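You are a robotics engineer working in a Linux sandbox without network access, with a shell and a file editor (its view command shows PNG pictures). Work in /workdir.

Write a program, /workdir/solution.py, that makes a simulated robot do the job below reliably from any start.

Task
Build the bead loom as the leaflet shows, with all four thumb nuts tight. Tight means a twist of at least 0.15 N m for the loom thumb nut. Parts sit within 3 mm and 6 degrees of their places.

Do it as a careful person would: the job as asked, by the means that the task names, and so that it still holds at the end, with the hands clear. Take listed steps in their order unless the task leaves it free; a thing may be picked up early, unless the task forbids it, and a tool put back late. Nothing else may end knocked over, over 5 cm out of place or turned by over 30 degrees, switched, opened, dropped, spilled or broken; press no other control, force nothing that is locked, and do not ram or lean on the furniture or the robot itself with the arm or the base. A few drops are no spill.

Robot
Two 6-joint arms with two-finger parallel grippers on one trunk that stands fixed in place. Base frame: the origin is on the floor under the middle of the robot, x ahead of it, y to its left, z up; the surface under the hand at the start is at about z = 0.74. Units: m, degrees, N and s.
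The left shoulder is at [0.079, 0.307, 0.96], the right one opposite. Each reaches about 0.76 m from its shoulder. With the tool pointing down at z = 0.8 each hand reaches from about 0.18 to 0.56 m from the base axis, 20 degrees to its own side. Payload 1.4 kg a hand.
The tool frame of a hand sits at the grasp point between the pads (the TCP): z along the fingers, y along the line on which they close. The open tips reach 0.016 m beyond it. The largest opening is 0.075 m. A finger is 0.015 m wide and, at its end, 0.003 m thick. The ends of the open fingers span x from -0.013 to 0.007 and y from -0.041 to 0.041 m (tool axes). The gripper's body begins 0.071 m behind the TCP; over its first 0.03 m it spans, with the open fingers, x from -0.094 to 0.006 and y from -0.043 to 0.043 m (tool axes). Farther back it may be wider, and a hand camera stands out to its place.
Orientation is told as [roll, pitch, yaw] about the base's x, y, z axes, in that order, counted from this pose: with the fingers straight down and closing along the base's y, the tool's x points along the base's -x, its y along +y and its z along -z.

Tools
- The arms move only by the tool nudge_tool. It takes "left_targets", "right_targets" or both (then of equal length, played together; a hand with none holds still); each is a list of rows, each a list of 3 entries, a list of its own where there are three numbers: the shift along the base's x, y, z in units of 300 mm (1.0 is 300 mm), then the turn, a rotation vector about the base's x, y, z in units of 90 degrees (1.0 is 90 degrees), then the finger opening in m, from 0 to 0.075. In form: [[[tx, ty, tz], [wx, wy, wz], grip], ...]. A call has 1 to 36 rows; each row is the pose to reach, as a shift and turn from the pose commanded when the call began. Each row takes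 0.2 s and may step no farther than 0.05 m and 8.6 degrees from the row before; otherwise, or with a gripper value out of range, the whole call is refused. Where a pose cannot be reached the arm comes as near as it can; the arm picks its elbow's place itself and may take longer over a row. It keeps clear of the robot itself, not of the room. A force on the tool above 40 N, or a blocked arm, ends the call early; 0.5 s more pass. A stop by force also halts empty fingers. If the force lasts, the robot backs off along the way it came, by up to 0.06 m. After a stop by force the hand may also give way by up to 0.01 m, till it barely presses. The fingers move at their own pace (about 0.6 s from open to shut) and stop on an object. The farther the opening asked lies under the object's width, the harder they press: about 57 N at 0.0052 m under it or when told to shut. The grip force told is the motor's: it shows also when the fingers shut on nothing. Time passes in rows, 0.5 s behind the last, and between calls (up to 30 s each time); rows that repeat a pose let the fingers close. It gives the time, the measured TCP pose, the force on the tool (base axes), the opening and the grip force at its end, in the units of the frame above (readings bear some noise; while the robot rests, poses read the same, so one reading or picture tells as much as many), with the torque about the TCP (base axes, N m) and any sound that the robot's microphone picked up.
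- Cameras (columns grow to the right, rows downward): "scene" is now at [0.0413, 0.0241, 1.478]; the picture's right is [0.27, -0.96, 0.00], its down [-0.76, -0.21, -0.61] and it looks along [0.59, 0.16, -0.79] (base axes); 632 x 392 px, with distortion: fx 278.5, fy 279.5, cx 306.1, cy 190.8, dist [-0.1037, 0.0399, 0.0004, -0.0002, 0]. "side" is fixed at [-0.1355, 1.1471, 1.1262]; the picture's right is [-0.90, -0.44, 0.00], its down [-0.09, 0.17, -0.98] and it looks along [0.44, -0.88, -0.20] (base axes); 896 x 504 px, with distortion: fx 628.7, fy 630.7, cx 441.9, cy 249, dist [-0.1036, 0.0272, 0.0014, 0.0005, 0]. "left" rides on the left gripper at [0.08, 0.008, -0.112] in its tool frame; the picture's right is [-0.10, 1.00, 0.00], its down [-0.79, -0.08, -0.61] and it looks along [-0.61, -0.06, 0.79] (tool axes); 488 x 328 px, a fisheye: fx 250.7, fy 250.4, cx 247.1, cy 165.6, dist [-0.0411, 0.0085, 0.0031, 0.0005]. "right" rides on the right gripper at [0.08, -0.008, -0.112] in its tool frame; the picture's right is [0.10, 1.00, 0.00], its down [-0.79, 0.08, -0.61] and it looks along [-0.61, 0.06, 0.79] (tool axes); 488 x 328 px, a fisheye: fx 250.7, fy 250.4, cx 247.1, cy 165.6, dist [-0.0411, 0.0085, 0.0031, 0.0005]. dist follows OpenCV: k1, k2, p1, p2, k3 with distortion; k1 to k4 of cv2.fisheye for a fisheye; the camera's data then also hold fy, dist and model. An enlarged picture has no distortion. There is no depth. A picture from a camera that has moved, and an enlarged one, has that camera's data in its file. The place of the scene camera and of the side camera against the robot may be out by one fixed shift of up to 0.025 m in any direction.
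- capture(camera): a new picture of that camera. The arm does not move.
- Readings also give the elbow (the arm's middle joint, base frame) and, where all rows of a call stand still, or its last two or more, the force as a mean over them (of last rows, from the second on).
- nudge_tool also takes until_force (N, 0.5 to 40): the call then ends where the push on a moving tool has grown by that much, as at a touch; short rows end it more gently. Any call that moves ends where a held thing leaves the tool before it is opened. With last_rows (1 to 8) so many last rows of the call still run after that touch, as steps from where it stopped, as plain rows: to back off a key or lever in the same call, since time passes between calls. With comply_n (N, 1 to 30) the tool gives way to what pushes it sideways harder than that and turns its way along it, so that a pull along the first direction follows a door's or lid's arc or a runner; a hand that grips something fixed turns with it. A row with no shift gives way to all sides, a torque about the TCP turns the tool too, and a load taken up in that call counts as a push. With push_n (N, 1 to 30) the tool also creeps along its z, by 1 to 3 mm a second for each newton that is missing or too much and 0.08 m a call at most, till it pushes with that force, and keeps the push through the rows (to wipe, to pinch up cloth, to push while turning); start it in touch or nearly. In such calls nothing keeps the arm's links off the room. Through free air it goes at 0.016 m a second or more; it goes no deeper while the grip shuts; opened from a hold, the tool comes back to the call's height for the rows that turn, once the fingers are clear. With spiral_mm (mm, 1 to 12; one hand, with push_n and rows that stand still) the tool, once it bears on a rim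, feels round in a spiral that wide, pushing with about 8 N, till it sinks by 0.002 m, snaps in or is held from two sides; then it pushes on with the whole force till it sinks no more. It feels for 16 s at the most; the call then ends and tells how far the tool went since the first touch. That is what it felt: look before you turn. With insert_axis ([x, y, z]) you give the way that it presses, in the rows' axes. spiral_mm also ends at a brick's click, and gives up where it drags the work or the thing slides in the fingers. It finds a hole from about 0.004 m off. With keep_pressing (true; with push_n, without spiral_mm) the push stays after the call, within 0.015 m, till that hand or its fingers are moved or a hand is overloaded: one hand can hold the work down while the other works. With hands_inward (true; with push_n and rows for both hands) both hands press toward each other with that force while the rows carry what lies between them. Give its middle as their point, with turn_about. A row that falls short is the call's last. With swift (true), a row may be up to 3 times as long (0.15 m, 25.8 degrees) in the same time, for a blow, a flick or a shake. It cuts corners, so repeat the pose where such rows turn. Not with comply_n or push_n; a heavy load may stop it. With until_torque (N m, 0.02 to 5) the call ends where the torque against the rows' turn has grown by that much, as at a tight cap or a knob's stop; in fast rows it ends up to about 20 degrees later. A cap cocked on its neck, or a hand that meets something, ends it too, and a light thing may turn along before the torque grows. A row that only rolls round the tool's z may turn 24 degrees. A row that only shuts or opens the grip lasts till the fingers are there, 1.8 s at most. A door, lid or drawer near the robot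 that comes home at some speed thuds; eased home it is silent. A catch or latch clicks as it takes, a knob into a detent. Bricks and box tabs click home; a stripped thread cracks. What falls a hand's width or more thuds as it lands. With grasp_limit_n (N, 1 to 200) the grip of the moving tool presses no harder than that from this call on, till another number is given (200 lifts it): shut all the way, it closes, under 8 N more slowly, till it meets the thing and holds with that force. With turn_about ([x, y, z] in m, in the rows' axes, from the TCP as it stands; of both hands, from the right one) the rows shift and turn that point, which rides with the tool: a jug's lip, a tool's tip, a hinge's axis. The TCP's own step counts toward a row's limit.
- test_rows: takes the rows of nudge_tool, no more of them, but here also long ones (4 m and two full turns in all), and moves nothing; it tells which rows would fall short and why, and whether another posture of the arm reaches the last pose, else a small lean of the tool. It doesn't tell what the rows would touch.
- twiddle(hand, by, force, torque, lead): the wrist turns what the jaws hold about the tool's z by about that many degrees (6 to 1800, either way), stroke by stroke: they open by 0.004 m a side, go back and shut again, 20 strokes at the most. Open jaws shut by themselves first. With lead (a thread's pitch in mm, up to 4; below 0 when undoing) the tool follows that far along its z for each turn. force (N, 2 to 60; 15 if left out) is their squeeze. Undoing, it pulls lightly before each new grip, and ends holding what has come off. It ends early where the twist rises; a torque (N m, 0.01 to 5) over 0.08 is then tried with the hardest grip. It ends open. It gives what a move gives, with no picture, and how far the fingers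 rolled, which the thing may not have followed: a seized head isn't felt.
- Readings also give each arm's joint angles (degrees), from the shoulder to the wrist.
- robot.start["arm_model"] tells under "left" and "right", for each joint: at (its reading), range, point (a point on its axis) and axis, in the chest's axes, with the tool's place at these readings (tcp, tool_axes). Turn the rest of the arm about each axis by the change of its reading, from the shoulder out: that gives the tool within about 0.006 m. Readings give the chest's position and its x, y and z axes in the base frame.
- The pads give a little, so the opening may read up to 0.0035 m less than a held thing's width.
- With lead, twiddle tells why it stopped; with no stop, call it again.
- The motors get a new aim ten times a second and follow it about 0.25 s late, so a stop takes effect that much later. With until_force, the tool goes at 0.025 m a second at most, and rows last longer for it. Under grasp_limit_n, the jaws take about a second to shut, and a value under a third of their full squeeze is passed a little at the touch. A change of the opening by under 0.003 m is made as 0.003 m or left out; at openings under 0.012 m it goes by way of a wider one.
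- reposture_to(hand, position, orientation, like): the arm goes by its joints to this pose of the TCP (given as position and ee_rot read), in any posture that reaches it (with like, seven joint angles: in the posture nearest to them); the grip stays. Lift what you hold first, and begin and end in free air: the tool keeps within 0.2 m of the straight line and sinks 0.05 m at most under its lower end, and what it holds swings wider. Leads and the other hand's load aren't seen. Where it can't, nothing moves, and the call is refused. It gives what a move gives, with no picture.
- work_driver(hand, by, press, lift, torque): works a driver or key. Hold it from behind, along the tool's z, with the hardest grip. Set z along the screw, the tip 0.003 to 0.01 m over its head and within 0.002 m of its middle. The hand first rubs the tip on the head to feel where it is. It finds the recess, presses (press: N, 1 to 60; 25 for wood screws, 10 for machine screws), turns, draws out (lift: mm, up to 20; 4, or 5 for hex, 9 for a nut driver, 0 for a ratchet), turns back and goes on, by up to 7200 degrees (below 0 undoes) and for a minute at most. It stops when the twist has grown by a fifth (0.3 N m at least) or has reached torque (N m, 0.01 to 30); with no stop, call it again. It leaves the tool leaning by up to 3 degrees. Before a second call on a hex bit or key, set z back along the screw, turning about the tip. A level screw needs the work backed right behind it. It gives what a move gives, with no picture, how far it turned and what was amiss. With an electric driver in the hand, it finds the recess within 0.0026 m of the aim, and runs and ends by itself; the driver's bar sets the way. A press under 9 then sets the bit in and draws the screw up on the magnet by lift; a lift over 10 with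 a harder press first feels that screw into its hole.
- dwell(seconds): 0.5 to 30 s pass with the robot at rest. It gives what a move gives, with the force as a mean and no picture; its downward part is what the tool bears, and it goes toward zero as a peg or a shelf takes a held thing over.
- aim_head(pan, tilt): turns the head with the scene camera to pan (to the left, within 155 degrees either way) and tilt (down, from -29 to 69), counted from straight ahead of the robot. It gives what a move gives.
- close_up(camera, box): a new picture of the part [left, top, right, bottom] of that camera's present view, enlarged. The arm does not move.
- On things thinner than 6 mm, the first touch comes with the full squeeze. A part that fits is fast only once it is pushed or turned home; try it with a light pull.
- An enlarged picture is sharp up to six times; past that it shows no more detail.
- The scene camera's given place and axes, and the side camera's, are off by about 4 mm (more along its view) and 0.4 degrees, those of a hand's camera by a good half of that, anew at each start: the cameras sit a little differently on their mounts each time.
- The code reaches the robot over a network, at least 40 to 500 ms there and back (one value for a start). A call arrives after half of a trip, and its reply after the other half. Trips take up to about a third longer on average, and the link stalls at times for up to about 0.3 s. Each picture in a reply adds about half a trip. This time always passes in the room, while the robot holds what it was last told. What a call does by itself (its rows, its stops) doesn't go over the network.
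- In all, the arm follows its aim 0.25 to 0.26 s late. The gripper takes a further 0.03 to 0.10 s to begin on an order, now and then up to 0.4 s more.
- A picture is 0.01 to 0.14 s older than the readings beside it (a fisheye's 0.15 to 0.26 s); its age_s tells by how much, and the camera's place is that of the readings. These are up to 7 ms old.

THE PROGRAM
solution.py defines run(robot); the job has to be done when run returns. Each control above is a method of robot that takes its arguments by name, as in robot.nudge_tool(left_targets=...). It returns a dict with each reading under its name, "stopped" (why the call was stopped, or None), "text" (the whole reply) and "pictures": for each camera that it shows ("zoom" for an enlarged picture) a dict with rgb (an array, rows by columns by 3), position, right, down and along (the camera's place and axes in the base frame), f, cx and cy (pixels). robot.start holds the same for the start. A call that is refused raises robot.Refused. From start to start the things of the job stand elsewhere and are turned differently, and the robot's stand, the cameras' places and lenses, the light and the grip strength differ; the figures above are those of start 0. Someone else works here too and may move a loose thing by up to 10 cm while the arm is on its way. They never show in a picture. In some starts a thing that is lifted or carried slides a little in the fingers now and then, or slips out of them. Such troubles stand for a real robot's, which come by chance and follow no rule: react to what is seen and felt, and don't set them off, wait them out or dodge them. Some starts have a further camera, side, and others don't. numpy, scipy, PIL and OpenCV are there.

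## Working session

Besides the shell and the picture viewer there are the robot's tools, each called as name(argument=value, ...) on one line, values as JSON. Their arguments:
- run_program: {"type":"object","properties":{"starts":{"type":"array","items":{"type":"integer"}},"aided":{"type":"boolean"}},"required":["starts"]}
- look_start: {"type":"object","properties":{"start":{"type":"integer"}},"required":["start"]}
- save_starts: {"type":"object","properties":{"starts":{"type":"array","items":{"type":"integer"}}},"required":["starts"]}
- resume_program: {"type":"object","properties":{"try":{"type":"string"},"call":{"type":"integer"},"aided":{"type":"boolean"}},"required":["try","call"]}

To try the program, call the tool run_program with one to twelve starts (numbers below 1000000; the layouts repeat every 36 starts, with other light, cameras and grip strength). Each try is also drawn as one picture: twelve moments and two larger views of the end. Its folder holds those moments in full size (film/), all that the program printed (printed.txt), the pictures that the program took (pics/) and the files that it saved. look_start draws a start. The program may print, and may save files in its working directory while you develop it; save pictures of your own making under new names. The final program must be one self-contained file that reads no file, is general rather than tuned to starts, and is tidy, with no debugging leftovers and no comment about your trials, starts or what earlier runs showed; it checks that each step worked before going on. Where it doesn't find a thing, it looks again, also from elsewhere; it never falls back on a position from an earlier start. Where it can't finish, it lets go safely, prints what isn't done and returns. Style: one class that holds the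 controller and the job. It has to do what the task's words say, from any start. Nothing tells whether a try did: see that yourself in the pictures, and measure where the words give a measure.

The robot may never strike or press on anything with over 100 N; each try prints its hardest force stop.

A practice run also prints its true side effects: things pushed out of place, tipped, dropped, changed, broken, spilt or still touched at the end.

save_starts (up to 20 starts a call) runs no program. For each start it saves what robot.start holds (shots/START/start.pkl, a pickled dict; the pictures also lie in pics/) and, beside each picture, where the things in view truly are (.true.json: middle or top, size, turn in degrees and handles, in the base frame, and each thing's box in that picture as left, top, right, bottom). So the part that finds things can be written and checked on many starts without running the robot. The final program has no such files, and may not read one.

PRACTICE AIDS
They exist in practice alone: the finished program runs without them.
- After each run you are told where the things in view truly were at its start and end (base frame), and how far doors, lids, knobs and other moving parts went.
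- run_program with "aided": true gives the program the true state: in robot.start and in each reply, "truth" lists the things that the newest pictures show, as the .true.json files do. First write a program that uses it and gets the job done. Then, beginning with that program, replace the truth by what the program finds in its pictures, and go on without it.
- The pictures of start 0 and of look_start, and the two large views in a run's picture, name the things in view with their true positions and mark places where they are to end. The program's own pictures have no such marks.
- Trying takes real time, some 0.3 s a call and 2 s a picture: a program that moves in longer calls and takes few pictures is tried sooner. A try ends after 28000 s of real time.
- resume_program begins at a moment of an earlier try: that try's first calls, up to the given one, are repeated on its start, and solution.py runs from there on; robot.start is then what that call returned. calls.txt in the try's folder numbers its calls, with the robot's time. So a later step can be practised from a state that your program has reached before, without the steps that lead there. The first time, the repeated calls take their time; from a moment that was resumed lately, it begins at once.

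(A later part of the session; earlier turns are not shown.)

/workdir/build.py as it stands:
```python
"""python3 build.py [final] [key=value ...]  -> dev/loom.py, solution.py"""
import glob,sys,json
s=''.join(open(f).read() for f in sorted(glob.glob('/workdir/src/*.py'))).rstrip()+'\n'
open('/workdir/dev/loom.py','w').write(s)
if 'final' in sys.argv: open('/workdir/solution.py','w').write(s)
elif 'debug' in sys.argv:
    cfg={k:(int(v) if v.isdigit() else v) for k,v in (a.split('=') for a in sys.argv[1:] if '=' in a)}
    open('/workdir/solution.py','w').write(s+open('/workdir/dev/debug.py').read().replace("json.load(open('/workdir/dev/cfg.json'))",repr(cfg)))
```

run_program(starts=[62,29,84,32])

```text
start 62: the program ran to its end; ended at 1912 s after 966 calls; force stops 0; side effects: none; picture: runs/039_start62/film.png
truly, at the start (base frame, m): loom base middle [0.613, -0.018, 0.788], turned -90.0 degrees; side rail middle [0.563, 0.194, 0.772], turned 0.0 degrees; warp roller middle [0.729, 0.322, 0.754], turned -177.0 degrees; spring comb middle [0.415, 0.257, 0.77], turned 120.0 degrees; side rail middle [0.563, -0.23, 0.772], turned 0.0 degrees; warp roller middle [0.628, -0.288, 0.764], turned -90.0 degrees; spring comb middle [0.477, -0.288, 0.77], turned -90.0 degrees; bearing block middle [0.558, 0.398, 0.746], turned -151.0 degrees; bearing block middle [0.623, 0.263, 0.756], turned -40.0 degrees; bearing block middle [0.57, -0.364, 0.756], turned -90.0 degrees; bearing block middle [0.719, -0.345, 0.754], turned -35.0 degrees; thread spool middle [0.458, -0.173, 0.766], turned -90.0 degrees; seed bead dish middle [0.437, 0.131, 0.76], turned 142.0 degrees; loom thumb nut middle [0.479, 0.353, 0.757], turned -48.0 degrees;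 loom thumb nut middle [0.46, 0.401, 0.747], turned 105.0 degrees; loom thumb nut middle [0.453, -0.358, 0.757], turned 0.0 degrees
truly, at the end (base frame, m): loom base middle [0.44, 0.009, 0.787], turned -90.0 degrees; side rail middle [0.511, 0.009, 0.789], turned -90.0 degrees; warp roller middle [0.468, 0.121, 0.788], turned -91.0 degrees; spring comb middle [0.468, 0.061, 0.797], turned 90.0 degrees; side rail middle [0.427, 0.009, 0.787], turned 90.0 degrees; warp roller middle [0.468, -0.103, 0.788], turned -90.0 degrees; spring comb middle [0.469, -0.043, 0.797], turned -90.0 degrees; bearing block middle [0.511, 0.121, 0.808], turned 90.0 degrees; bearing block middle [0.426, 0.121, 0.806], turned -89.0 degrees; bearing block middle [0.512, -0.103, 0.808], turned -90.0 degrees; bearing block middle [0.428, -0.103, 0.806], turned 90.0 degrees; thread spool middle [0.38, 0.049, 0.779], turned -75.0 degrees; seed bead dish middle [0.38, -0.027, 0.773], turned -170.0 degrees; loom thumb nut middle [0.427, 0.103, 0.819], turned -115.0 degrees; loom thumb nut middle [0.511, 0.103, 0.821], turned 51.0 degrees; loom thumb nut middle [0.427, -0.085, 0.819], turned -30.0 degrees
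Setback: the fingers did not close on a nut as expected
Setback: the fingers did not close on a nut as expected
The loom is built and its four nuts are tight.

start 29: the program ran to its end; ended at 2062 s after 1065 calls; force stops 0; side effects: none; picture: runs/039_start29/film.png
truly, at the start (base frame, m): loom base middle [0.648, 0.077, 0.788], turned -89.0 degrees; side rail middle [0.604, 0.302, 0.772], turned 176.0 degrees; warp roller middle [0.628, 0.352, 0.764], turned -90.0 degrees; spring comb middle [0.488, 0.256, 0.77], turned 86.0 degrees; side rail middle [0.5, -0.105, 0.772], turned 0.0 degrees; warp roller middle [0.632, -0.163, 0.764], turned 73.0 degrees; spring comb middle [0.477, -0.188, 0.77], turned -90.0 degrees; bearing block middle [0.695, 0.429, 0.756], turned 66.0 degrees; bearing block middle [0.569, 0.513, 0.746], turned 138.0 degrees; bearing block middle [0.57, -0.264, 0.756], turned -90.0 degrees; bearing block middle [0.626, -0.264, 0.756], turned -90.0 degrees; thread spool middle [0.485, -0.049, 0.766], turned 37.0 degrees; seed bead dish middle [0.467, 0.482, 0.757], turned 103.0 degrees; loom thumb nut middle [0.48, 0.349, 0.757], turned 61.0 degrees; loom thumb nut middle [0.374, 0.457, 0.747], turned 91.0 degrees; loom thumb nut middle [0.453, -0.258, 0.757], turned 0.0 degrees
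truly, at the end (base frame, m): loom base middle [0.443, 0.03, 0.787], turned -88.0 degrees; side rail middle [0.515, 0.032, 0.789], turned 92.0 degrees; warp roller middle [0.471, 0.143, 0.788], turned -88.0 degrees; spring comb middle [0.472, 0.082, 0.797], turned 92.0 degrees; side rail middle [0.431, 0.029, 0.787], turned 92.0 degrees; warp roller middle [0.476, -0.081, 0.788], turned -86.0 degrees; spring comb middle [0.474, -0.021, 0.798], turned -88.0 degrees; bearing block middle [0.428, 0.141, 0.806], turned 91.0 degrees; bearing block middle [0.51, 0.145, 0.808], turned 92.0 degrees; bearing block middle [0.519, -0.08, 0.808], turned -89.0 degrees; bearing block middle [0.434, -0.083, 0.806], turned -89.0 degrees; thread spool middle [0.382, 0.068, 0.779], turned -158.0 degrees; seed bead dish middle [0.385, -0.008, 0.773], turned 13.0 degrees; loom thumb nut middle [0.511, 0.126, 0.821], turned -128.0 degrees; loom thumb nut middle [0.427, 0.123, 0.819], turned 163.0 degrees; loom thumb nut middle [0.434, -0.065, 0.819], turned -132.0 degrees
Setback: the roller left the fingers
Setback: the comb left the fingers
Setback: the fingers met something on their way to the nut
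Setback: the nut does not lie as it was seen
Setback: the nut does not lie as it was seen
Setback: the nut left the fingers
The loom is built and its four nuts are tight.

start 84: the program ran to its end; ended at 1652 s after 860 calls; force stops 0; side effects: none; picture: runs/039_start84/film.png
truly, at the start (base frame, m): loom base middle [0.613, 0.082, 0.788], turned -90.0 degrees; side rail middle [0.563, 0.294, 0.772], turned 0.0 degrees; warp roller middle [0.722, 0.334, 0.762], turned 167.0 degrees; spring comb middle [0.416, 0.342, 0.77], turned -105.0 degrees; side rail middle [0.616, -0.126, 0.772], turned -174.0 degrees; warp roller middle [0.628, -0.188, 0.764], turned -90.0 degrees; spring comb middle [0.477, -0.188, 0.77], turned -90.0 degrees; bearing block middle [0.567, 0.444, 0.756], turned 169.0 degrees; bearing block middle [0.58, 0.512, 0.746], turned 165.0 degrees; bearing block middle [0.57, -0.264, 0.756], turned -90.0 degrees; bearing block middle [0.626, -0.264, 0.756], turned -90.0 degrees; thread spool middle [0.477, -0.061, 0.766], turned 29.0 degrees; seed bead dish middle [0.383, 0.285, 0.75], turned 93.0 degrees; loom thumb nut middle [0.398, 0.5, 0.747], turned -161.0 degrees; loom thumb nut middle [0.386, 0.425, 0.747], turned -94.0 degrees; loom thumb nut middle [0.453, -0.258, 0.757], turned 0.0 degrees
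truly, at the end (base frame, m): loom base middle [0.439, 0.043, 0.787], turned -90.0 degrees; side rail middle [0.511, 0.043, 0.789], turned -90.0 degrees; warp roller middle [0.47, 0.155, 0.788], turned -82.0 degrees; spring comb middle [0.469, 0.095, 0.797], turned -90.0 degrees; side rail middle [0.427, 0.043, 0.787], turned -90.0 degrees; warp roller middle [0.469, -0.069, 0.788], turned -90.0 degrees; spring comb middle [0.469, -0.009, 0.797], turned -90.0 degrees; bearing block middle [0.511, 0.155, 0.808], turned 90.0 degrees; bearing block middle [0.427, 0.155, 0.806], turned 90.0 degrees; bearing block middle [0.51, -0.069, 0.808], turned -91.0 degrees; bearing block middle [0.427, -0.069, 0.806], turned -89.0 degrees; thread spool middle [0.379, 0.083, 0.779], turned -93.0 degrees; seed bead dish middle [0.379, 0.006, 0.773], turned -12.0 degrees; loom thumb nut middle [0.511, 0.136, 0.821], turned -179.0 degrees; loom thumb nut middle [0.427, 0.137, 0.819], turned -133.0 degrees; loom thumb nut middle [0.51, -0.052, 0.821], turned 155.0 degrees
Setback: the block left the fingers
The loom is built and its four nuts are tight.

start 32: the program ran to its end; ended at 1487 s after 849 calls; force stops 0; side effects: none; picture: runs/039_start32/film.png
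truly, at the start (base frame, m): loom base middle [0.518, -0.023, 0.788], turned -90.0 degrees; side rail middle [0.469, 0.189, 0.772], turned 0.0 degrees; warp roller middle [0.535, 0.247, 0.764], turned -90.0 degrees; spring comb middle [0.384, 0.248, 0.77], turned -90.0 degrees; side rail middle [0.467, -0.235, 0.772], turned 0.0 degrees; warp roller middle [0.61, -0.364, 0.763], turned -40.0 degrees; spring comb middle [0.38, -0.292, 0.77], turned -90.0 degrees; bearing block middle [0.488, 0.375, 0.754], turned -108.0 degrees; bearing block middle [0.608, 0.358, 0.756], turned -103.0 degrees; bearing block middle [0.473, -0.369, 0.756], turned -90.0 degrees; bearing block middle [0.529, -0.369, 0.756], turned -90.0 degrees; thread spool middle [0.381, -0.129, 0.766], turned -58.0 degrees; seed bead dish middle [0.341, 0.114, 0.76], turned -6.0 degrees; loom thumb nut middle [0.345, 0.39, 0.747], turned -61.0 degrees; loom thumb nut middle [0.291, 0.296, 0.747], turned -6.0 degrees; loom thumb nut middle [0.356, -0.362, 0.757], turned 0.0 degrees
truly, at the end (base frame, m): loom base middle [0.428, 0.011, 0.788], turned -90.0 degrees; side rail middle [0.499, 0.011, 0.788], turned -90.0 degrees; warp roller middle [0.457, 0.123, 0.789], turned -90.0 degrees; spring comb middle [0.457, 0.063, 0.798], turned -90.0 degrees; side rail middle [0.415, 0.011, 0.788], turned 90.0 degrees; warp roller middle [0.458, -0.101, 0.789], turned -90.0 degrees; spring comb middle [0.458, -0.041, 0.798], turned -90.0 degrees; bearing block middle [0.5, 0.123, 0.808], turned 90.0 degrees; bearing block middle [0.415, 0.123, 0.808], turned -90.0 degrees; bearing block middle [0.499, -0.101, 0.808], turned 90.0 degrees; bearing block middle [0.415, -0.101, 0.808], turned 90.0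 degrees; thread spool middle [0.368, 0.05, 0.782], turned -116.0 degrees; seed bead dish middle [0.368, -0.025, 0.776], turned -36.0 degrees; loom thumb nut middle [0.416, 0.105, 0.821], turned -172.0 degrees; loom thumb nut middle [0.5, 0.105, 0.821], turned -162.0 degrees; loom thumb nut middle [0.415, -0.083, 0.821], turned 148.0 degrees
Setback: the spool does not lie as it was seen
The loom is built and its four nuts are tight.
```

```bash
cd /workdir; grep -n "TIGHTEN\|SETBACK" runs/039_start62/log.txt | cut -c1-150; grep -B22 "did not close on a nut" runs/039_start62/log.txt | cut -c1-170
```

```text
273:[432] TIGHTEN 0
348:[539] TIGHTEN 1
363:[562] SETBACK RuntimeError('the fingers did not close on a nut as expected')
372:[592] TIGHTEN 1
403:[642] SETBACK RuntimeError('the fingers did not close on a nut as expected')
412:[672] TIGHTEN 1
459:[745] TIGHTEN 2
527:[839] TIGHTEN 3
[527]   settle 2 [-1.1 -0.  -1.2  0.1  0.2 -0. ]
[528]   dip 2 in -2.8 [ 0.2 -1.6] [0.6, -0.3, 0.6]
[529]   feel 3.2 [-0.   0.3  3.2  0.1  0.1 -0. ] [2.4, 0.0, 3.6]
[530]   held s0.47 n59 [-0.7  0.  -0.1 -0.   0.7  0. ]
[530]   world s0.47 n181 [ 0.2 -0.5 -0.  -0.1  0.1 -0. ]
[0]   sits True [ 0.2 -0.7  0.2] [ 0.4 -0.1  0. ]
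[539] SURVEY t 1025 16 base [463.6  -6.2 748.7] [  0.9   0.2 -91.9] gone [] new []
[539] TIGHTEN 1
[542]   world s0.46 n214 [ 0.6 -1.2  1.3 -0.3  0.4 -0.4]
[544]   world s0.50 n202 [ 0.4  2.  -0.9  0.3 -0.2  0.2]
[546]   world s0.42 n189 [-0.8  1.   1.3 -0.1 -0.1  0.3]
[547]   feel 1.4 [ 1.8  0.1  1.4  0.  -0.2 -0. ] [-1.0, -0.8, 0.5]
[548]   shut [0.0192]
[549]   stroke 0.15 10 / 11 [0.03, 0.06, 0.06] [-1.4, -1.0, -0.2]
[551]   settle 0 [ 1.  -0.   3.   0.4 -0.5  0. ]
[552]   shut [0.0198]
[553]   stroke 0.15 10 / 11 [0.26, -0.03, 0.06] [-4.7, -4.1, -0.2]
[555]   settle 0 [ 1.2  1.3  1.2  0.1 -0.2  0.2]
[556]   shut [0.02]
[557]   stroke 0.15 10 / 11 [0.11, 0.03, 0.0] [-2.0, -1.0, 0.3]
[561]   settle 2 [ 5.6 -3.2 -3.7 -0.7 -1.1 -0.1]
[562]   shut [0.0003]
[562] SETBACK RuntimeError('the fingers did not close on a nut as expected')
--
[606]   stroke 0.15 10 / 11 [0.13, -0.17, 0.0] [0.8, 0.3, 0.1]
[610]   settle 2 [-0.9 -0.5 -1.3 -0.2  0.4 -0. ]
[611]   shut [0.0198]
[612]   stroke 0.15 10 / 11 [0.05, 0.08, -0.01] [-1.9, -1.4, -0.3]
[616]   settle 2 [-1.3 -0.  -2.3 -0.2  0.3  0.2]
[617]   shut [0.0192]
[618]   stroke 0.15 10 / 11 [0.17, -0.09, 0.04] [-2.2, -2.0, 0.1]
[622]   settle 2 [-1.4 -0.7 -2.9 -0.2  0.7 -0.2]
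[623]   shut [0.0195]
[624]   stop {'until_torque': 0.15, 'swift': True} stopped in row 6 (right hand): the torque grew by the amount
[624]   stroke 0.15 4 / 11 [0.14, 0.2, -0.06] [-0.1, 0.2, -0.6]
[627]   settle 1 [-1.3  0.  -2.   0.   0.2  0.4]
[628]   shut [0.0192]
[629]   stroke 0.25 23 / 24 [-0.13, -0.12, 0.08] [0.6, -0.2, 0.9]
[631]   settle 0 [ 1.3  1.2  3.5 -0.1 -0.2  0.2]
[632]   shut [0.02]
[633]   stroke 0.15 10 / 11 [0.05, 0.14, 0.01] [0.1, -1.0, -0.7]
[635]   settle 0 [ 1.2  1.2  2.8  0.1 -0.3 -0. ]
[636]   shut [0.0192]
[637]   stroke 0.15 10 / 11 [-0.14, 0.25, -0.01] [-2.1, -1.1, 0.3]
[641]   settle 2 [ 3.2 -2.5 -3.8 -0.9 -0.6 -0.3]
[642]   shut [0.0003]
[642] SETBACK RuntimeError('the fingers did not close on a nut as expected')
```

```bash
cd /workdir; for r in runs/039_start* runs/033_start* runs/032_start*; do echo -n "$r: "; awk '/TIGHTEN/{t=1} /SURVEY/{t=0} t&&/shut/{gsub(/[\[\]]/,"",$3); if(min==""||$3<min)min=$3; if($3>max)max=$3; n++} END{print n,min,max}' $r/log.txt; done; grep "CARRY nut\|SETBACK\|SURVEY" runs/039_start29/log.txt | tail -42 | cut -c1-210
```

```text
runs/039_start29: 57 0.019 0.0199
runs/039_start32: 52 0.0191 0.0199
runs/039_start62: 60 0.0003 0.02
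runs/039_start84: 57 0.0192 0.02
runs/033_start36: 57 0.0192 0.0199
runs/033_start38: 57 0.0191 0.02
runs/033_start42: 56 0.0192 0.0199
runs/033_start44:   
runs/033_start49: 54 0.0192 0.0198
runs/033_start50: 54 0.0192 0.02
runs/033_start52: 55 0.0192 0.02
runs/033_start54: 53 0.0192 0.0198
runs/033_start55: 39 0.0192 0.02
runs/033_start59: 55 0.0192 0.02
runs/033_start61: 53 0.0192 0.0198
runs/033_start77: 56 0.0192 0.0199
runs/032_start20: 60 0.0191 0.0198
runs/032_start21: 54 0.0191 0.0199
runs/032_start22: 55 0.0189 0.0198
runs/032_start23: 52 0.0194 0.0198
runs/032_start24: 58 0.0192 0.0199
runs/032_start25: 55 0.0192 0.0198
runs/032_start39: 55 0.0191 0.0198
runs/032_start41: 55 0.0191 0.0199
runs/032_start45: 59 0.019 0.0197
runs/032_start47: 54 0.0192 0.02
runs/032_start50: 321 0.0189 0.02
runs/032_start51: 59 0.0192 0.0199
[129] SURVEY t 292 16 base [427.1  39.6 748.9] [  0.9   0.4 -87.7] gone [] new []
[165] SURVEY t 351 16 base [427.3  39.5 748.7] [  0.7   0.5 -87.6] gone [] new []
[194] SURVEY t 404 16 base [427.4  39.7 748.6] [  0.8   0.6 -87.6] gone [] new []
[203] SETBACK RuntimeError('the roller left the fingers')
[210] SURVEY t 434 16 base [427.5  39.7 748.6] [  0.8   0.6 -87.6] gone [('block', None)] new ['roller[ 574.  -213.9  765. ]m0.97', 'block[ 603.7 -264.5  750.1]m0.93']
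[235] SURVEY t 480 16 base [427.4  39.9 748.6] [  1.    0.7 -87.7] gone [] new []
[260] SURVEY t 520 16 base [427.4  39.9 748.6] [  0.9   0.7 -87.6] gone [] new []
[268] SETBACK RuntimeError('the comb left the fingers')
[275] SURVEY t 546 16 base [427.5  39.9 748.5] [  0.9   0.7 -87.6] gone [] new ['comb[ 456.8 -178.   750.1]m0.90']
[307] SURVEY t 596 16 base [427.5  39.8 748.4] [  1.    0.5 -87.8] gone [] new []
[333] SURVEY t 640 16 base [427.5  39.8 748.4] [  0.8   0.5 -87.7] gone [] new []
[400] SURVEY t 736 16 base [427.5  39.6 748.4] [  0.8   0.5 -87.8] gone [] new []
[446] SURVEY t 806 16 base [427.5  39.7 748.4] [  0.8   0.5 -87.7] gone [] new []
[494] SURVEY t 878 16 base [427.7  39.7 748.4] [  0.8   0.5 -87.7] gone [] new []
[494] CARRY nut [463.7 360.3 750. ] -> 0 left cost 0.0 tilt 0 grasp [-1.5  0.  20. ] q [11. 51. 79. 48. -2. 31.] [-26.  52.  64.  62.  -1. -95.]
[521] SURVEY t 925 16 base [427.7  39.7 748.3] [  0.7   0.6 -87.7] gone [] new []
[593] SURVEY t 1103 16 base [427.8  40.1 748.2] [  0.6   0.5 -87.9] gone [] new []
[593] CARRY nut [ 493.7 -246.5  750. ] -> 1 right cost 0.1 tilt 10 grasp [ 0.3  0.  20.1] q [ 15.  51.  82.  46. -11.  87.] [ 36.  56.  57.  63. -11.  98.]
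[622] SURVEY t 1155 16 base [428.   40.2 748.1] [  0.6   0.4 -87.9] gone [] new []
[702] SURVEY t 1338 16 base [428.2  40.  748.1] [  0.8   0.4 -87.8] gone [] new []
[702] CARRY nut [ 434.1 -246.6  750. ] -> 3 right cost 0.0 tilt 0 grasp [-1.5  0.  20. ] q [ 13.  40. 101.  38.  -2.  89.] [ 30.  51.  64.  63.  -2. -31.]
[730] SURVEY t 1385 16 base [428.4  39.8 748. ] [  0.9   0.4 -87.8] gone [] new []
[802] SURVEY t 1555 16 base [427.6  39.9 748. ] [  0.9   0.3 -88.1] gone [] new []
[802] CARRY nut [358.5 469.7 754. ] -> [437.9 372.3 760.8] left cost 9.9 tilt 40 grasp [-8.8  0.  -5.8] q [ 52.  52. 102.  41. -39.  60.] [ -6.  38. 114.  17.  47.  73.]
[808] SETBACK RuntimeError('the fingers met something on their way to the nut')
[816] SURVEY t 1582 16 base [427.6  39.9 748. ] [  0.9   0.4 -88.1] gone [] new []
[816] CARRY nut [358.5 469.7 754. ] -> [437.9 372.3 760.8] left cost 10.0 tilt 35 grasp [-7.7  0.  -6.6] q [  4.  39. 126.  11.  33. -98.] [ -8.  39. 114.  16.  52.  75.]
[818] SETBACK RuntimeError('the nut does not lie as it was seen')
[825] SURVEY t 1603 16 base [427.6  39.9 748. ] [  0.8   0.3 -88.1] gone [] new []
[825] CARRY nut [358.4 469.6 740.1] -> 2 left cost 0.0 tilt 0 grasp [-1.5  0.  20. ] q [ 21.  35. 114.  30.  -2. -84.] [-22.  41.  82.  54.  -2.  36.]
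[827] SETBACK RuntimeError('the nut does not lie as it was seen')
[834] SURVEY t 1619 16 base [427.6  39.9 747.9] [  0.9   0.3 -88.1] gone [] new []
[834] CARRY nut [358.4 469.2 754.6] -> [440.  372.  760.8] left cost 9.7 tilt 50 grasp [12.8  0.  -1.8] q [ 46.  31. 134.  -4. -50. -71.] [-11.  53.  95.  40.  37. -78.]
[853] SURVEY t 1657 16 base [427.6  39.9 747.9] [  0.9   0.3 -88.1] gone [('nut', None)] new ['nut[442.1 387.  754.4]m0.76']
[853] CARRY nut [442.1 387.  754.4] -> 2 left cost 0.3 tilt 30 grasp [ 1.3  0.  20. ] q [  7.  29. 123.   0.  14.  26.] [-15.  45.  80.  60. -15.  58.]
[887] SETBACK RuntimeError('the nut left the fingers')
[896] SURVEY t 1719 16 base [427.6  39.9 747.9] [  0.9   0.3 -88.1] gone [] new ['nut[356.9 102.8 774.7]m0.74']
[896] CARRY nut [356.9 102.8 774.7] -> 2 left cost 2.0 tilt 60 grasp [ 5.   0.  21.1] q [-13.  28. 143. -30. -54. -50.] [ -9.  46.  84.  58. -30.  65.]
[928] SURVEY t 1774 16 base [427.5  39.9 747.8] [  0.9   0.4 -88. ] gone [] new []
[996] SURVEY t 1942 16 base [426.9  40.5 747.7] [  0.8   0.5 -87.9] gone [] new []
[1025] SURVEY t 1989 16 base [426.8  40.5 747.8] [  0.7   0.4 -87.9] gone [] new []
[1065] SURVEY t 2058 16 base [426.9  40.6 747.7] [  0.7   0.4 -88. ] gone [] new []
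```

```bash
cd /workdir; python3 build.py final; cmp solution.py tmp/final_c12b.py && cmp solution.py runs/038_start62/solution.py && echo identical
```

```text
identical
```

run_program(starts=[113,114,116,117,119,121,122,123,124,125])

```text
start 113: the program ran to its end; ended at 2126 s after 1265 calls; force stops 0; side effects: none; picture: runs/040_start113/film.png
truly, at the start (base frame, m): loom base middle [0.661, 0.074, 0.787], turned 92.0 degrees; side rail middle [0.563, 0.294, 0.772], turned 0.0 degrees; warp roller middle [0.717, 0.424, 0.763], turned -90.0 degrees; spring comb middle [0.477, 0.352, 0.77], turned -90.0 degrees; side rail middle [0.563, -0.13, 0.772], turned 0.0 degrees; warp roller middle [0.689, -0.176, 0.763], turned -83.0 degrees; spring comb middle [0.477, -0.188, 0.77], turned -90.0 degrees; bearing block middle [0.652, 0.506, 0.746], turned -173.0 degrees; bearing block middle [0.572, 0.514, 0.746], turned -31.0 degrees; bearing block middle [0.566, -0.255, 0.756], turned -145.0 degrees; bearing block middle [0.701, -0.248, 0.756], turned 72.0 degrees; thread spool middle [0.461, -0.026, 0.766], turned 122.0 degrees; seed bead dish middle [0.461, 0.202, 0.76], turned -90.0 degrees; loom thumb nut middle [0.481, 0.504, 0.747], turned 58.0 degrees; loom thumb nut middle [0.381, 0.306, 0.747], turned -94.0 degrees; loom thumb nut middle [0.453, -0.258, 0.757], turned 0.0 degrees
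truly, at the end (base frame, m): loom base middle [0.477, 0.062, 0.788], turned 91.0 degrees; side rail middle [0.489, 0.063, 0.789], turned -89.0 degrees; warp roller middle [0.445, 0.173, 0.788], turned -89.0 degrees; spring comb middle [0.445, 0.114, 0.797], turned -89.0 degrees; side rail middle [0.405, 0.061, 0.787], turned 91.0 degrees; warp roller middle [0.447, -0.05, 0.789], turned -88.0 degrees; spring comb middle [0.447, 0.01, 0.798], turned -89.0 degrees; bearing block middle [0.406, -0.051, 0.808], turned 91.0 degrees; bearing block middle [0.487, 0.175, 0.807], turned -89.0 degrees; bearing block middle [0.49, -0.049, 0.809], turned -90.0 degrees; bearing block middle [0.403, 0.173, 0.806], turned 90.0 degrees; thread spool middle [0.538, 0.024, 0.783], turned 119.0 degrees; seed bead dish middle [0.536, 0.099, 0.777], turned 104.0 degrees; loom thumb nut middle [0.402, 0.155, 0.819], turned 147.0 degrees; loom thumb nut middle [0.486, 0.156, 0.82], turned -143.0 degrees; loom thumb nut middle [0.49, -0.032, 0.822], turned 62.0 degrees
Setback: the roller does not lie as it was seen
Setback: the nut does not go into its place
Setback: the spool does not lie in the fingers as expected
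Setback: the spool does not lie in the fingers as expected
Setback: the spool does not lie in the fingers as expected
Setback: the spool does not lie in the fingers as expected
Setback: the spool does not lie in the fingers as expected
Setback: the spool does not lie in the fingers as expected
Setback: the spool does not lie in the fingers as expected
The loom is built and its four nuts are tight.

start 114: the program ran to its end; ended at 1546 s after 947 calls; force stops 0; side effects: none; picture: runs/040_start114/film.png
truly, at the start (base frame, m): loom base middle [0.613, 0.032, 0.788], turned -90.0 degrees; side rail middle [0.563, 0.244, 0.772], turned 0.0 degrees; warp roller middle [0.565, 0.463, 0.754], turned -107.0 degrees; spring comb middle [0.44, 0.451, 0.761], turned -133.0 degrees; side rail middle [0.563, -0.18, 0.772], turned 0.0 degrees; warp roller middle [0.628, -0.238, 0.764], turned -90.0 degrees; spring comb middle [0.477, -0.238, 0.77], turned -90.0 degrees; bearing block middle [0.532, 0.209, 0.756], turned 1.0 degrees; bearing block middle [0.698, 0.367, 0.756], turned 77.0 degrees; bearing block middle [0.57, -0.314, 0.756], turned -90.0 degrees; bearing block middle [0.699, -0.314, 0.756], turned 127.0 degrees; thread spool middle [0.475, -0.117, 0.766], turned 48.0 degrees; seed bead dish middle [0.383, 0.169, 0.75], turned -56.0 degrees; loom thumb nut middle [0.452, 0.144, 0.757], turned 54.0 degrees; loom thumb nut middle [0.457, 0.327, 0.757], turned 165.0 degrees; loom thumb nut middle [0.453, -0.308, 0.757], turned 0.0 degrees
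truly, at the end (base frame, m): loom base middle [0.432, 0.006, 0.786], turned -90.0 degrees; side rail middle [0.503, 0.006, 0.789], turned -90.0 degrees; warp roller middle [0.461, 0.117, 0.788], turned -90.0 degrees; spring comb middle [0.46, 0.057, 0.797], turned -90.0 degrees; side rail middle [0.42, 0.005, 0.787], turned 91.0 degrees; warp roller middle [0.462, -0.107, 0.788], turned -89.0 degrees; spring comb middle [0.461, -0.046, 0.797], turned -89.0 degrees; bearing block middle [0.502, 0.118, 0.808], turned -89.0 degrees; bearing block middle [0.418, 0.117, 0.806], turned 91.0 degrees; bearing block middle [0.503, -0.106, 0.808], turned -90.0 degrees; bearing block middle [0.42, -0.106, 0.806], turned 91.0 degrees; thread spool middle [0.371, 0.045, 0.779], turned 106.0 degrees; seed bead dish middle [0.372, -0.031, 0.773], turned 140.0 degrees; loom thumb nut middle [0.502, 0.1, 0.821], turned -29.0 degrees; loom thumb nut middle [0.418, 0.099, 0.819], turned 119.0 degrees; loom thumb nut middle [0.503, -0.088, 0.821], turned 40.0 degrees
Setback: the roller does not lie as it was seen
Setback: the spool does not go into its place
The loom is built and its four nuts are tight.

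start 116: the program ran to its end; ended at 1704 s after 910 calls; force stops 0; side effects: none; picture: runs/040_start116/film.png
truly, at the start (base frame, m): loom base middle [0.613, -0.018, 0.788], turned -90.0 degrees; side rail middle [0.563, 0.194, 0.772], turned 0.0 degrees; warp roller middle [0.628, 0.252, 0.764], turned -90.0 degrees; spring comb middle [0.511, 0.317, 0.77], turned -58.0 degrees; side rail middle [0.533, -0.237, 0.772], turned -174.0 degrees; warp roller middle [0.628, -0.288, 0.764], turned -90.0 degrees; spring comb middle [0.477, -0.288, 0.77], turned -90.0 degrees; bearing block middle [0.733, 0.223, 0.746], turned 83.0 degrees; bearing block middle [0.65, 0.385, 0.749], turned -177.0 degrees; bearing block middle [0.57, -0.364, 0.756], turned -90.0 degrees; bearing block middle [0.718, -0.364, 0.755], turned 164.0 degrees; thread spool middle [0.478, -0.146, 0.766], turned 96.0 degrees; seed bead dish middle [0.461, 0.102, 0.76], turned -90.0 degrees; loom thumb nut middle [0.402, 0.117, 0.747], turned -36.0 degrees; loom thumb nut middle [0.384, 0.34, 0.747], turned 100.0 degrees; loom thumb nut middle [0.453, -0.358, 0.757], turned 0.0 degrees
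truly, at the end (base frame, m): loom base middle [0.435, 0.009, 0.787], turned -92.0 degrees; side rail middle [0.507, 0.007, 0.789], turned -91.0 degrees; warp roller middle [0.466, 0.12, 0.788], turned -92.0 degrees; spring comb middle [0.464, 0.06, 0.797], turned -91.0 degrees; side rail middle [0.422, 0.009, 0.787], turned -92.0 degrees; warp roller middle [0.46, -0.104, 0.788], turned -91.0 degrees; spring comb middle [0.462, -0.043, 0.797], turned -91.0 degrees; bearing block middle [0.508, 0.119, 0.808], turned 89.0 degrees; bearing block middle [0.425, 0.121, 0.806], turned 88.0 degrees; bearing block middle [0.503, -0.105, 0.808], turned -91.0 degrees; bearing block middle [0.419, -0.102, 0.806], turned -93.0 degrees; thread spool middle [0.376, 0.051, 0.779], turned 65.0 degrees; seed bead dish middle [0.374, -0.026, 0.773], turned 164.0 degrees; loom thumb nut middle [0.508, 0.101, 0.821], turned -43.0 degrees; loom thumb nut middle [0.424, 0.104, 0.819], turned 30.0 degrees; loom thumb nut middle [0.419, -0.084, 0.819], turned -2.0 degrees
Setback: the block does not lie as it was seen
The loom is built and its four nuts are tight.

start 117: the program ran to its end; ended at 1459 s after 858 calls; force stops 0; side effects: none; picture: runs/040_start117/film.png
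truly, at the start (base frame, m): loom base middle [0.563, 0.032, 0.788], turned -90.0 degrees; side rail middle [0.513, 0.244, 0.772], turned 0.0 degrees; warp roller middle [0.578, 0.302, 0.764], turned -90.0 degrees; spring comb middle [0.336, 0.269, 0.76], turned 166.0 degrees; side rail middle [0.513, -0.18, 0.772], turned 0.0 degrees; warp roller middle [0.641, -0.237, 0.763], turned 96.0 degrees; spring comb middle [0.427, -0.238, 0.77], turned -90.0 degrees; bearing block middle [0.516, 0.458, 0.746], turned -42.0 degrees; bearing block middle [0.599, 0.433, 0.75], turned 1.0 degrees; bearing block middle [0.557, -0.304, 0.756], turned 95.0 degrees; bearing block middle [0.61, -0.327, 0.756], turned -67.0 degrees; thread spool middle [0.408, -0.123, 0.766], turned -90.0 degrees; seed bead dish middle [0.357, 0.162, 0.758], turned -27.0 degrees; loom thumb nut middle [0.418, 0.19, 0.757], turned 169.0 degrees; loom thumb nut middle [0.451, 0.433, 0.747], turned 97.0 degrees; loom thumb nut middle [0.403, -0.308, 0.757], turned 0.0 degrees
truly, at the end (base frame, m): loom base middle [0.419, 0.04, 0.787], turned -90.0 degrees; side rail middle [0.491, 0.041, 0.789], turned -89.0 degrees; warp roller middle [0.449, 0.152, 0.788], turned -89.0 degrees; spring comb middle [0.449, 0.092, 0.798], turned 91.0 degrees; side rail middle [0.407, 0.04, 0.787], turned 91.0 degrees; warp roller middle [0.451, -0.072, 0.788], turned 91.0 degrees; spring comb middle [0.45, -0.012, 0.798], turned -89.0 degrees; bearing block middle [0.49, 0.152, 0.808], turned -89.0 degrees; bearing block middle [0.406, 0.152, 0.807], turned -89.0 degrees; bearing block middle [0.492, -0.071, 0.808], turned 91.0 degrees; bearing block middle [0.408, -0.072, 0.807], turned -89.0 degrees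; thread spool middle [0.359, 0.079, 0.78], turned 145.0 degrees; seed bead dish middle [0.36, 0.003, 0.774], turned 82.0 degrees; loom thumb nut middle [0.49, 0.134, 0.821], turned -2.0 degrees; loom thumb nut middle [0.406, 0.133, 0.82], turned 28.0 degrees; loom thumb nut middle [0.492, -0.054, 0.821], turned 171.0 degrees
Setback: the spool does not lie as it was seen
Setback: the fingers met something on their way to the block
The loom is built and its four nuts are tight.

start 119: the program ran to its end; ended at 1847 s after 873 calls; force stops 0; side effects: none; picture: runs/040_start119/film.png
truly, at the start (base frame, m): loom base middle [0.613, -0.068, 0.788], turned -90.0 degrees; side rail middle [0.59, 0.363, 0.762], turned 171.0 degrees; warp roller middle [0.565, 0.28, 0.764], turned 67.0 degrees; spring comb middle [0.42, 0.204, 0.77], turned -138.0 degrees; side rail middle [0.563, -0.28, 0.772], turned 0.0 degrees; warp roller middle [0.711, -0.335, 0.763], turned -80.0 degrees; spring comb middle [0.477, -0.338, 0.77], turned -90.0 degrees; bearing block middle [0.577, 0.109, 0.756], turned -10.0 degrees; bearing block middle [0.59, 0.151, 0.756], turned 174.0 degrees; bearing block middle [0.57, -0.414, 0.756], turned -90.0 degrees; bearing block middle [0.626, -0.414, 0.756], turned -90.0 degrees; thread spool middle [0.467, -0.184, 0.766], turned -104.0 degrees; seed bead dish middle [0.381, 0.095, 0.75], turned -156.0 degrees; loom thumb nut middle [0.405, 0.333, 0.747], turned -43.0 degrees; loom thumb nut middle [0.468, 0.124, 0.757], turned 167.0 degrees; loom thumb nut middle [0.453, -0.408, 0.757], turned 0.0 degrees
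truly, at the end (base frame, m): loom base middle [0.453, -0.022, 0.787], turned -92.0 degrees; side rail middle [0.441, -0.021, 0.787], turned 88.0 degrees; warp roller middle [0.486, 0.089, 0.788], turned 88.0 degrees; spring comb middle [0.484, 0.029, 0.798], turned -92.0 degrees; side rail middle [0.525, -0.024, 0.789], turned 88.0 degrees; warp roller middle [0.481, -0.135, 0.788], turned -91.0 degrees; spring comb middle [0.481, -0.075, 0.798], turned -92.0 degrees; bearing block middle [0.528, 0.087, 0.808], turned -91.0 degrees; bearing block middle [0.444, 0.09, 0.807], turned 88.0 degrees; bearing block middle [0.521, -0.137, 0.808], turned 88.0 degrees; bearing block middle [0.437, -0.133, 0.806], turned -92.0 degrees; thread spool middle [0.395, 0.021, 0.78], turned 28.0 degrees; seed bead dish middle [0.391, -0.056, 0.774], turned -175.0 degrees; loom thumb nut middle [0.444, 0.072, 0.819], turned 19.0 degrees; loom thumb nut middle [0.528, 0.069, 0.821], turned 81.0 degrees; loom thumb nut middle [0.521, -0.119, 0.821], turned 75.0 degrees
The loom is built and its four nuts are tight.

start 121: the program ran to its end; ended at 1496 s after 853 calls; force stops 0; side effects: none; picture: runs/040_start121/film.png
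truly, at the start (base frame, m): loom base middle [0.513, 0.032, 0.788], turned -90.0 degrees; side rail middle [0.463, 0.244, 0.772], turned 0.0 degrees; warp roller middle [0.632, 0.309, 0.761], turned -26.0 degrees; spring comb middle [0.319, 0.403, 0.77], turned 21.0 degrees; side rail middle [0.463, -0.18, 0.772], turned 0.0 degrees; warp roller middle [0.528, -0.238, 0.764], turned -90.0 degrees; spring comb middle [0.377, -0.238, 0.77], turned -90.0 degrees; bearing block middle [0.579, 0.44, 0.752], turned 64.0 degrees; bearing block middle [0.502, 0.288, 0.756], turned -146.0 degrees; bearing block middle [0.47, -0.314, 0.756], turned -90.0 degrees; bearing block middle [0.615, -0.29, 0.755], turned -3.0 degrees; thread spool middle [0.358, -0.123, 0.766], turned -90.0 degrees; seed bead dish middle [0.303, 0.183, 0.757], turned -174.0 degrees; loom thumb nut middle [0.387, 0.444, 0.747], turned -39.0 degrees; loom thumb nut middle [0.394, 0.137, 0.757], turned -91.0 degrees; loom thumb nut middle [0.353, -0.308, 0.757], turned 0.0 degrees
truly, at the end (base frame, m): loom base middle [0.438, -0.004, 0.788], turned -91.0 degrees; side rail middle [0.51, -0.005, 0.788], turned -91.0 degrees; warp roller middle [0.471, 0.107, 0.789], turned -91.0 degrees; spring comb middle [0.469, 0.047, 0.798], turned 90.0 degrees; side rail middle [0.425, -0.004, 0.788], turned 89.0 degrees; warp roller middle [0.466, -0.117, 0.789], turned -91.0 degrees; spring comb middle [0.466, -0.056, 0.798], turned -91.0 degrees; bearing block middle [0.427, 0.108, 0.808], turned -90.0 degrees; bearing block middle [0.511, 0.107, 0.808], turned 89.0 degrees; bearing block middle [0.508, -0.117, 0.808], turned -91.0 degrees; bearing block middle [0.425, -0.116, 0.808], turned 89.0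 degrees; thread spool middle [0.378, 0.037, 0.782], turned -121.0 degrees; seed bead dish middle [0.378, -0.039, 0.776], turned 36.0 degrees; loom thumb nut middle [0.427, 0.09, 0.821], turned 132.0 degrees; loom thumb nut middle [0.511, 0.089, 0.821], turned -111.0 degrees; loom thumb nut middle [0.425, -0.098, 0.821], turned 92.0 degrees
Setback: the nut does not lie as it was seen
The loom is built and its four nuts are tight.

start 122: the program ran to its end; ended at 1488 s after 877 calls; force stops 0; side effects: none; picture: runs/040_start122/film.png
truly, at the start (base frame, m): loom base middle [0.613, -0.018, 0.788], turned -90.0 degrees; side rail middle [0.563, 0.194, 0.772], turned 0.0 degrees; warp roller middle [0.671, 0.321, 0.763], turned 0.0 degrees; spring comb middle [0.477, 0.252, 0.77], turned -90.0 degrees; side rail middle [0.563, -0.23, 0.772], turned 0.0 degrees; warp roller middle [0.628, -0.288, 0.764], turned -90.0 degrees; spring comb middle [0.477, -0.288, 0.77], turned -90.0 degrees; bearing block middle [0.599, 0.257, 0.756], turned 68.0 degrees; bearing block middle [0.603, 0.407, 0.746], turned -7.0 degrees; bearing block middle [0.57, -0.364, 0.756], turned -90.0 degrees; bearing block middle [0.664, -0.377, 0.756], turned -44.0 degrees; thread spool middle [0.458, -0.173, 0.766], turned -90.0 degrees; seed bead dish middle [0.425, 0.368, 0.76], turned -157.0 degrees; loom thumb nut middle [0.386, 0.13, 0.747], turned 107.0 degrees; loom thumb nut middle [0.484, 0.331, 0.757], turned 165.0 degrees; loom thumb nut middle [0.453, -0.358, 0.757], turned 0.0 degrees
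truly, at the end (base frame, m): loom base middle [0.431, 0.018, 0.786], turned -91.0 degrees; side rail middle [0.503, 0.017, 0.789], turned -91.0 degrees; warp roller middle [0.462, 0.13, 0.788], turned -91.0 degrees; spring comb middle [0.461, 0.07, 0.797], turned -91.0 degrees; side rail middle [0.419, 0.019, 0.787], turned 89.0 degrees; warp roller middle [0.459, -0.094, 0.788], turned -91.0 degrees; spring comb middle [0.459, -0.034, 0.797], turned -91.0 degrees; bearing block middle [0.421, 0.13, 0.806], turned 89.0 degrees; bearing block middle [0.505, 0.129, 0.808], turned -91.0 degrees; bearing block middle [0.5, -0.095, 0.808], turned -91.0 degrees; bearing block middle [0.416, -0.093, 0.806], turned 89.0 degrees; thread spool middle [0.372, 0.06, 0.779], turned -30.0 degrees; seed bead dish middle [0.37, -0.016, 0.773], turned -98.0 degrees; loom thumb nut middle [0.505, 0.111, 0.821], turned -99.0 degrees; loom thumb nut middle [0.421, 0.113, 0.819], turned 97.0 degrees; loom thumb nut middle [0.5, -0.077, 0.821], turned 169.0 degrees
Setback: the loom is not where it was
The loom is built and its four nuts are tight.

start 123: the program ran to its end; ended at 1731 s after 883 calls; force stops 0; side effects: none; picture: runs/040_start123/film.png
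truly, at the start (base frame, m): loom base middle [0.613, -0.018, 0.788], turned -90.0 degrees; side rail middle [0.617, 0.209, 0.772], turned -180.0 degrees; warp roller middle [0.727, 0.261, 0.762], turned -48.0 degrees; spring comb middle [0.413, 0.397, 0.766], turned 3.0 degrees; side rail middle [0.563, -0.23, 0.772], turned 0.0 degrees; warp roller middle [0.628, -0.288, 0.764], turned -90.0 degrees; spring comb middle [0.477, -0.288, 0.77], turned -90.0 degrees; bearing block middle [0.567, 0.366, 0.756], turned 163.0 degrees; bearing block middle [0.581, 0.304, 0.756], turned 125.0 degrees; bearing block middle [0.57, -0.364, 0.756], turned -90.0 degrees; bearing block middle [0.672, -0.351, 0.756], turned 60.0 degrees; thread spool middle [0.458, -0.173, 0.766], turned -90.0 degrees; seed bead dish middle [0.472, 0.381, 0.757], turned 74.0 degrees; loom thumb nut middle [0.423, 0.234, 0.757], turned -58.0 degrees; loom thumb nut middle [0.425, 0.297, 0.757], turned 140.0 degrees; loom thumb nut middle [0.453, -0.358, 0.757], turned 0.0 degrees
truly, at the end (base frame, m): loom base middle [0.417, 0.033, 0.786], turned -98.0 degrees; side rail middle [0.488, 0.024, 0.789], turned 82.0 degrees; warp roller middle [0.461, 0.14, 0.789], turned 96.0 degrees; spring comb middle [0.453, 0.081, 0.798], turned -97.0 degrees; side rail middle [0.405, 0.035, 0.786], turned 82.0 degrees; warp roller middle [0.43, -0.081, 0.788], turned -97.0 degrees; spring comb middle [0.438, -0.022, 0.797], turned -98.0 degrees; bearing block middle [0.503, 0.134, 0.809], turned 82.0 degrees; bearing block middle [0.419, 0.146, 0.806], turned 82.0 degrees; bearing block middle [0.472, -0.088, 0.808], turned -98.0 degrees; bearing block middle [0.389, -0.076, 0.805], turned 82.0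 degrees; thread spool middle [0.364, 0.081, 0.778], turned 38.0 degrees; seed bead dish middle [0.353, 0.006, 0.772], turned -36.0 degrees; loom thumb nut middle [0.5, 0.116, 0.822], turned -42.0 degrees; loom thumb nut middle [0.417, 0.128, 0.819], turned 82.0 degrees; loom thumb nut middle [0.391, -0.059, 0.818], turned -16.0 degrees
Setback: the loom is not where it was
The loom is built and its four nuts are tight.

start 124: the program ran to its end; ended at 1833 s after 876 calls; force stops 0; side effects: none; picture: runs/040_start124/film.png
truly, at the start (base frame, m): loom base middle [0.513, -0.018, 0.788], turned -90.0 degrees; side rail middle [0.463, 0.194, 0.772], turned 0.0 degrees; warp roller middle [0.528, 0.252, 0.764], turned -90.0 degrees; spring comb middle [0.36, 0.402, 0.76], turned -75.0 degrees; side rail middle [0.463, -0.23, 0.772], turned 0.0 degrees; warp roller middle [0.612, -0.302, 0.763], turned 88.0 degrees; spring comb middle [0.377, -0.288, 0.77], turned -90.0 degrees; bearing block middle [0.628, 0.33, 0.752], turned -151.0 degrees; bearing block middle [0.535, 0.307, 0.756], turned 81.0 degrees; bearing block middle [0.501, -0.291, 0.756], turned 51.0 degrees; bearing block middle [0.632, -0.374, 0.749], turned 99.0 degrees; thread spool middle [0.363, -0.141, 0.766], turned -53.0 degrees; seed bead dish middle [0.306, 0.13, 0.758], turned 164.0 degrees; loom thumb nut middle [0.365, 0.156, 0.757], turned -8.0 degrees; loom thumb nut middle [0.288, 0.196, 0.747], turned 0.0 degrees; loom thumb nut middle [0.353, -0.358, 0.757], turned 0.0 degrees
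truly, at the end (base frame, m): loom base middle [0.436, -0.021, 0.788], turned -90.0 degrees; side rail middle [0.424, -0.021, 0.788], turned -90.0 degrees; warp roller middle [0.468, 0.091, 0.789], turned -90.0 degrees; spring comb middle [0.466, 0.031, 0.798], turned -90.0 degrees; side rail middle [0.508, -0.021, 0.788], turned 90.0 degrees; warp roller middle [0.464, -0.133, 0.789], turned 90.0 degrees; spring comb middle [0.465, -0.073, 0.798], turned -90.0 degrees; bearing block middle [0.425, 0.091, 0.808], turned 90.0 degrees; bearing block middle [0.509, 0.09, 0.808], turned -90.0 degrees; bearing block middle [0.508, -0.133, 0.808], turned 90.0 degrees; bearing block middle [0.423, -0.133, 0.808], turned 89.0 degrees; thread spool middle [0.377, 0.019, 0.782], turned 176.0 degrees; seed bead dish middle [0.376, -0.056, 0.776], turned -60.0 degrees; loom thumb nut middle [0.509, 0.073, 0.821], turned 41.0 degrees; loom thumb nut middle [0.425, 0.073, 0.821], turned -131.0 degrees; loom thumb nut middle [0.424, -0.115, 0.821], turned -8.0 degrees
The loom is built and its four nuts are tight.

start 125: the program ran to its end; ended at 1551 s after 852 calls; force stops 0; side effects: none; picture: runs/040_start125/film.png
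truly, at the start (base frame, m): loom base middle [0.52, -0.021, 0.788], turned -91.0 degrees; side rail middle [0.474, 0.192, 0.772], turned -1.0 degrees; warp roller middle [0.54, 0.249, 0.764], turned -91.0 degrees; spring comb middle [0.282, 0.241, 0.76], turned 162.0 degrees; side rail middle [0.467, -0.232, 0.772], turned -1.0 degrees; warp roller middle [0.635, -0.347, 0.754], turned -176.0 degrees; spring comb middle [0.38, -0.288, 0.77], turned -91.0 degrees; bearing block middle [0.49, 0.359, 0.756], turned 66.0 degrees; bearing block middle [0.604, 0.371, 0.755], turned -150.0 degrees; bearing block middle [0.471, -0.366, 0.756], turned -91.0 degrees; bearing block middle [0.527, -0.367, 0.756], turned -91.0 degrees; thread spool middle [0.392, -0.166, 0.766], turned -31.0 degrees; seed bead dish middle [0.36, 0.39, 0.755], turned -171.0 degrees; loom thumb nut middle [0.39, 0.149, 0.757], turned -130.0 degrees; loom thumb nut middle [0.366, 0.25, 0.757], turned -64.0 degrees; loom thumb nut middle [0.354, -0.358, 0.757], turned -1.0 degrees
truly, at the end (base frame, m): loom base middle [0.435, 0.013, 0.788], turned -90.0 degrees; side rail middle [0.507, 0.012, 0.788], turned -90.0 degrees; warp roller middle [0.466, 0.124, 0.789], turned -90.0 degrees; spring comb middle [0.465, 0.064, 0.798], turned 90.0 degrees; side rail middle [0.423, 0.013, 0.788], turned 90.0 degrees; warp roller middle [0.463, -0.1, 0.789], turned 90.0 degrees; spring comb middle [0.465, -0.039, 0.798], turned -90.0 degrees; bearing block middle [0.507, 0.125, 0.808], turned -91.0 degrees; bearing block middle [0.423, 0.125, 0.808], turned 90.0 degrees; bearing block middle [0.422, -0.1, 0.808], turned 90.0 degrees; bearing block middle [0.507, -0.1, 0.808], turned 90.0 degrees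; thread spool middle [0.375, 0.053, 0.782], turned 0.0 degrees; seed bead dish middle [0.375, -0.024, 0.776], turned 117.0 degrees; loom thumb nut middle [0.423, 0.107, 0.821], turned -81.0 degrees; loom thumb nut middle [0.507, 0.106, 0.821], turned 90.0 degrees; loom thumb nut middle [0.507, -0.082, 0.821], turned 4.0 degrees
The loom is built and its four nuts are tight.
```

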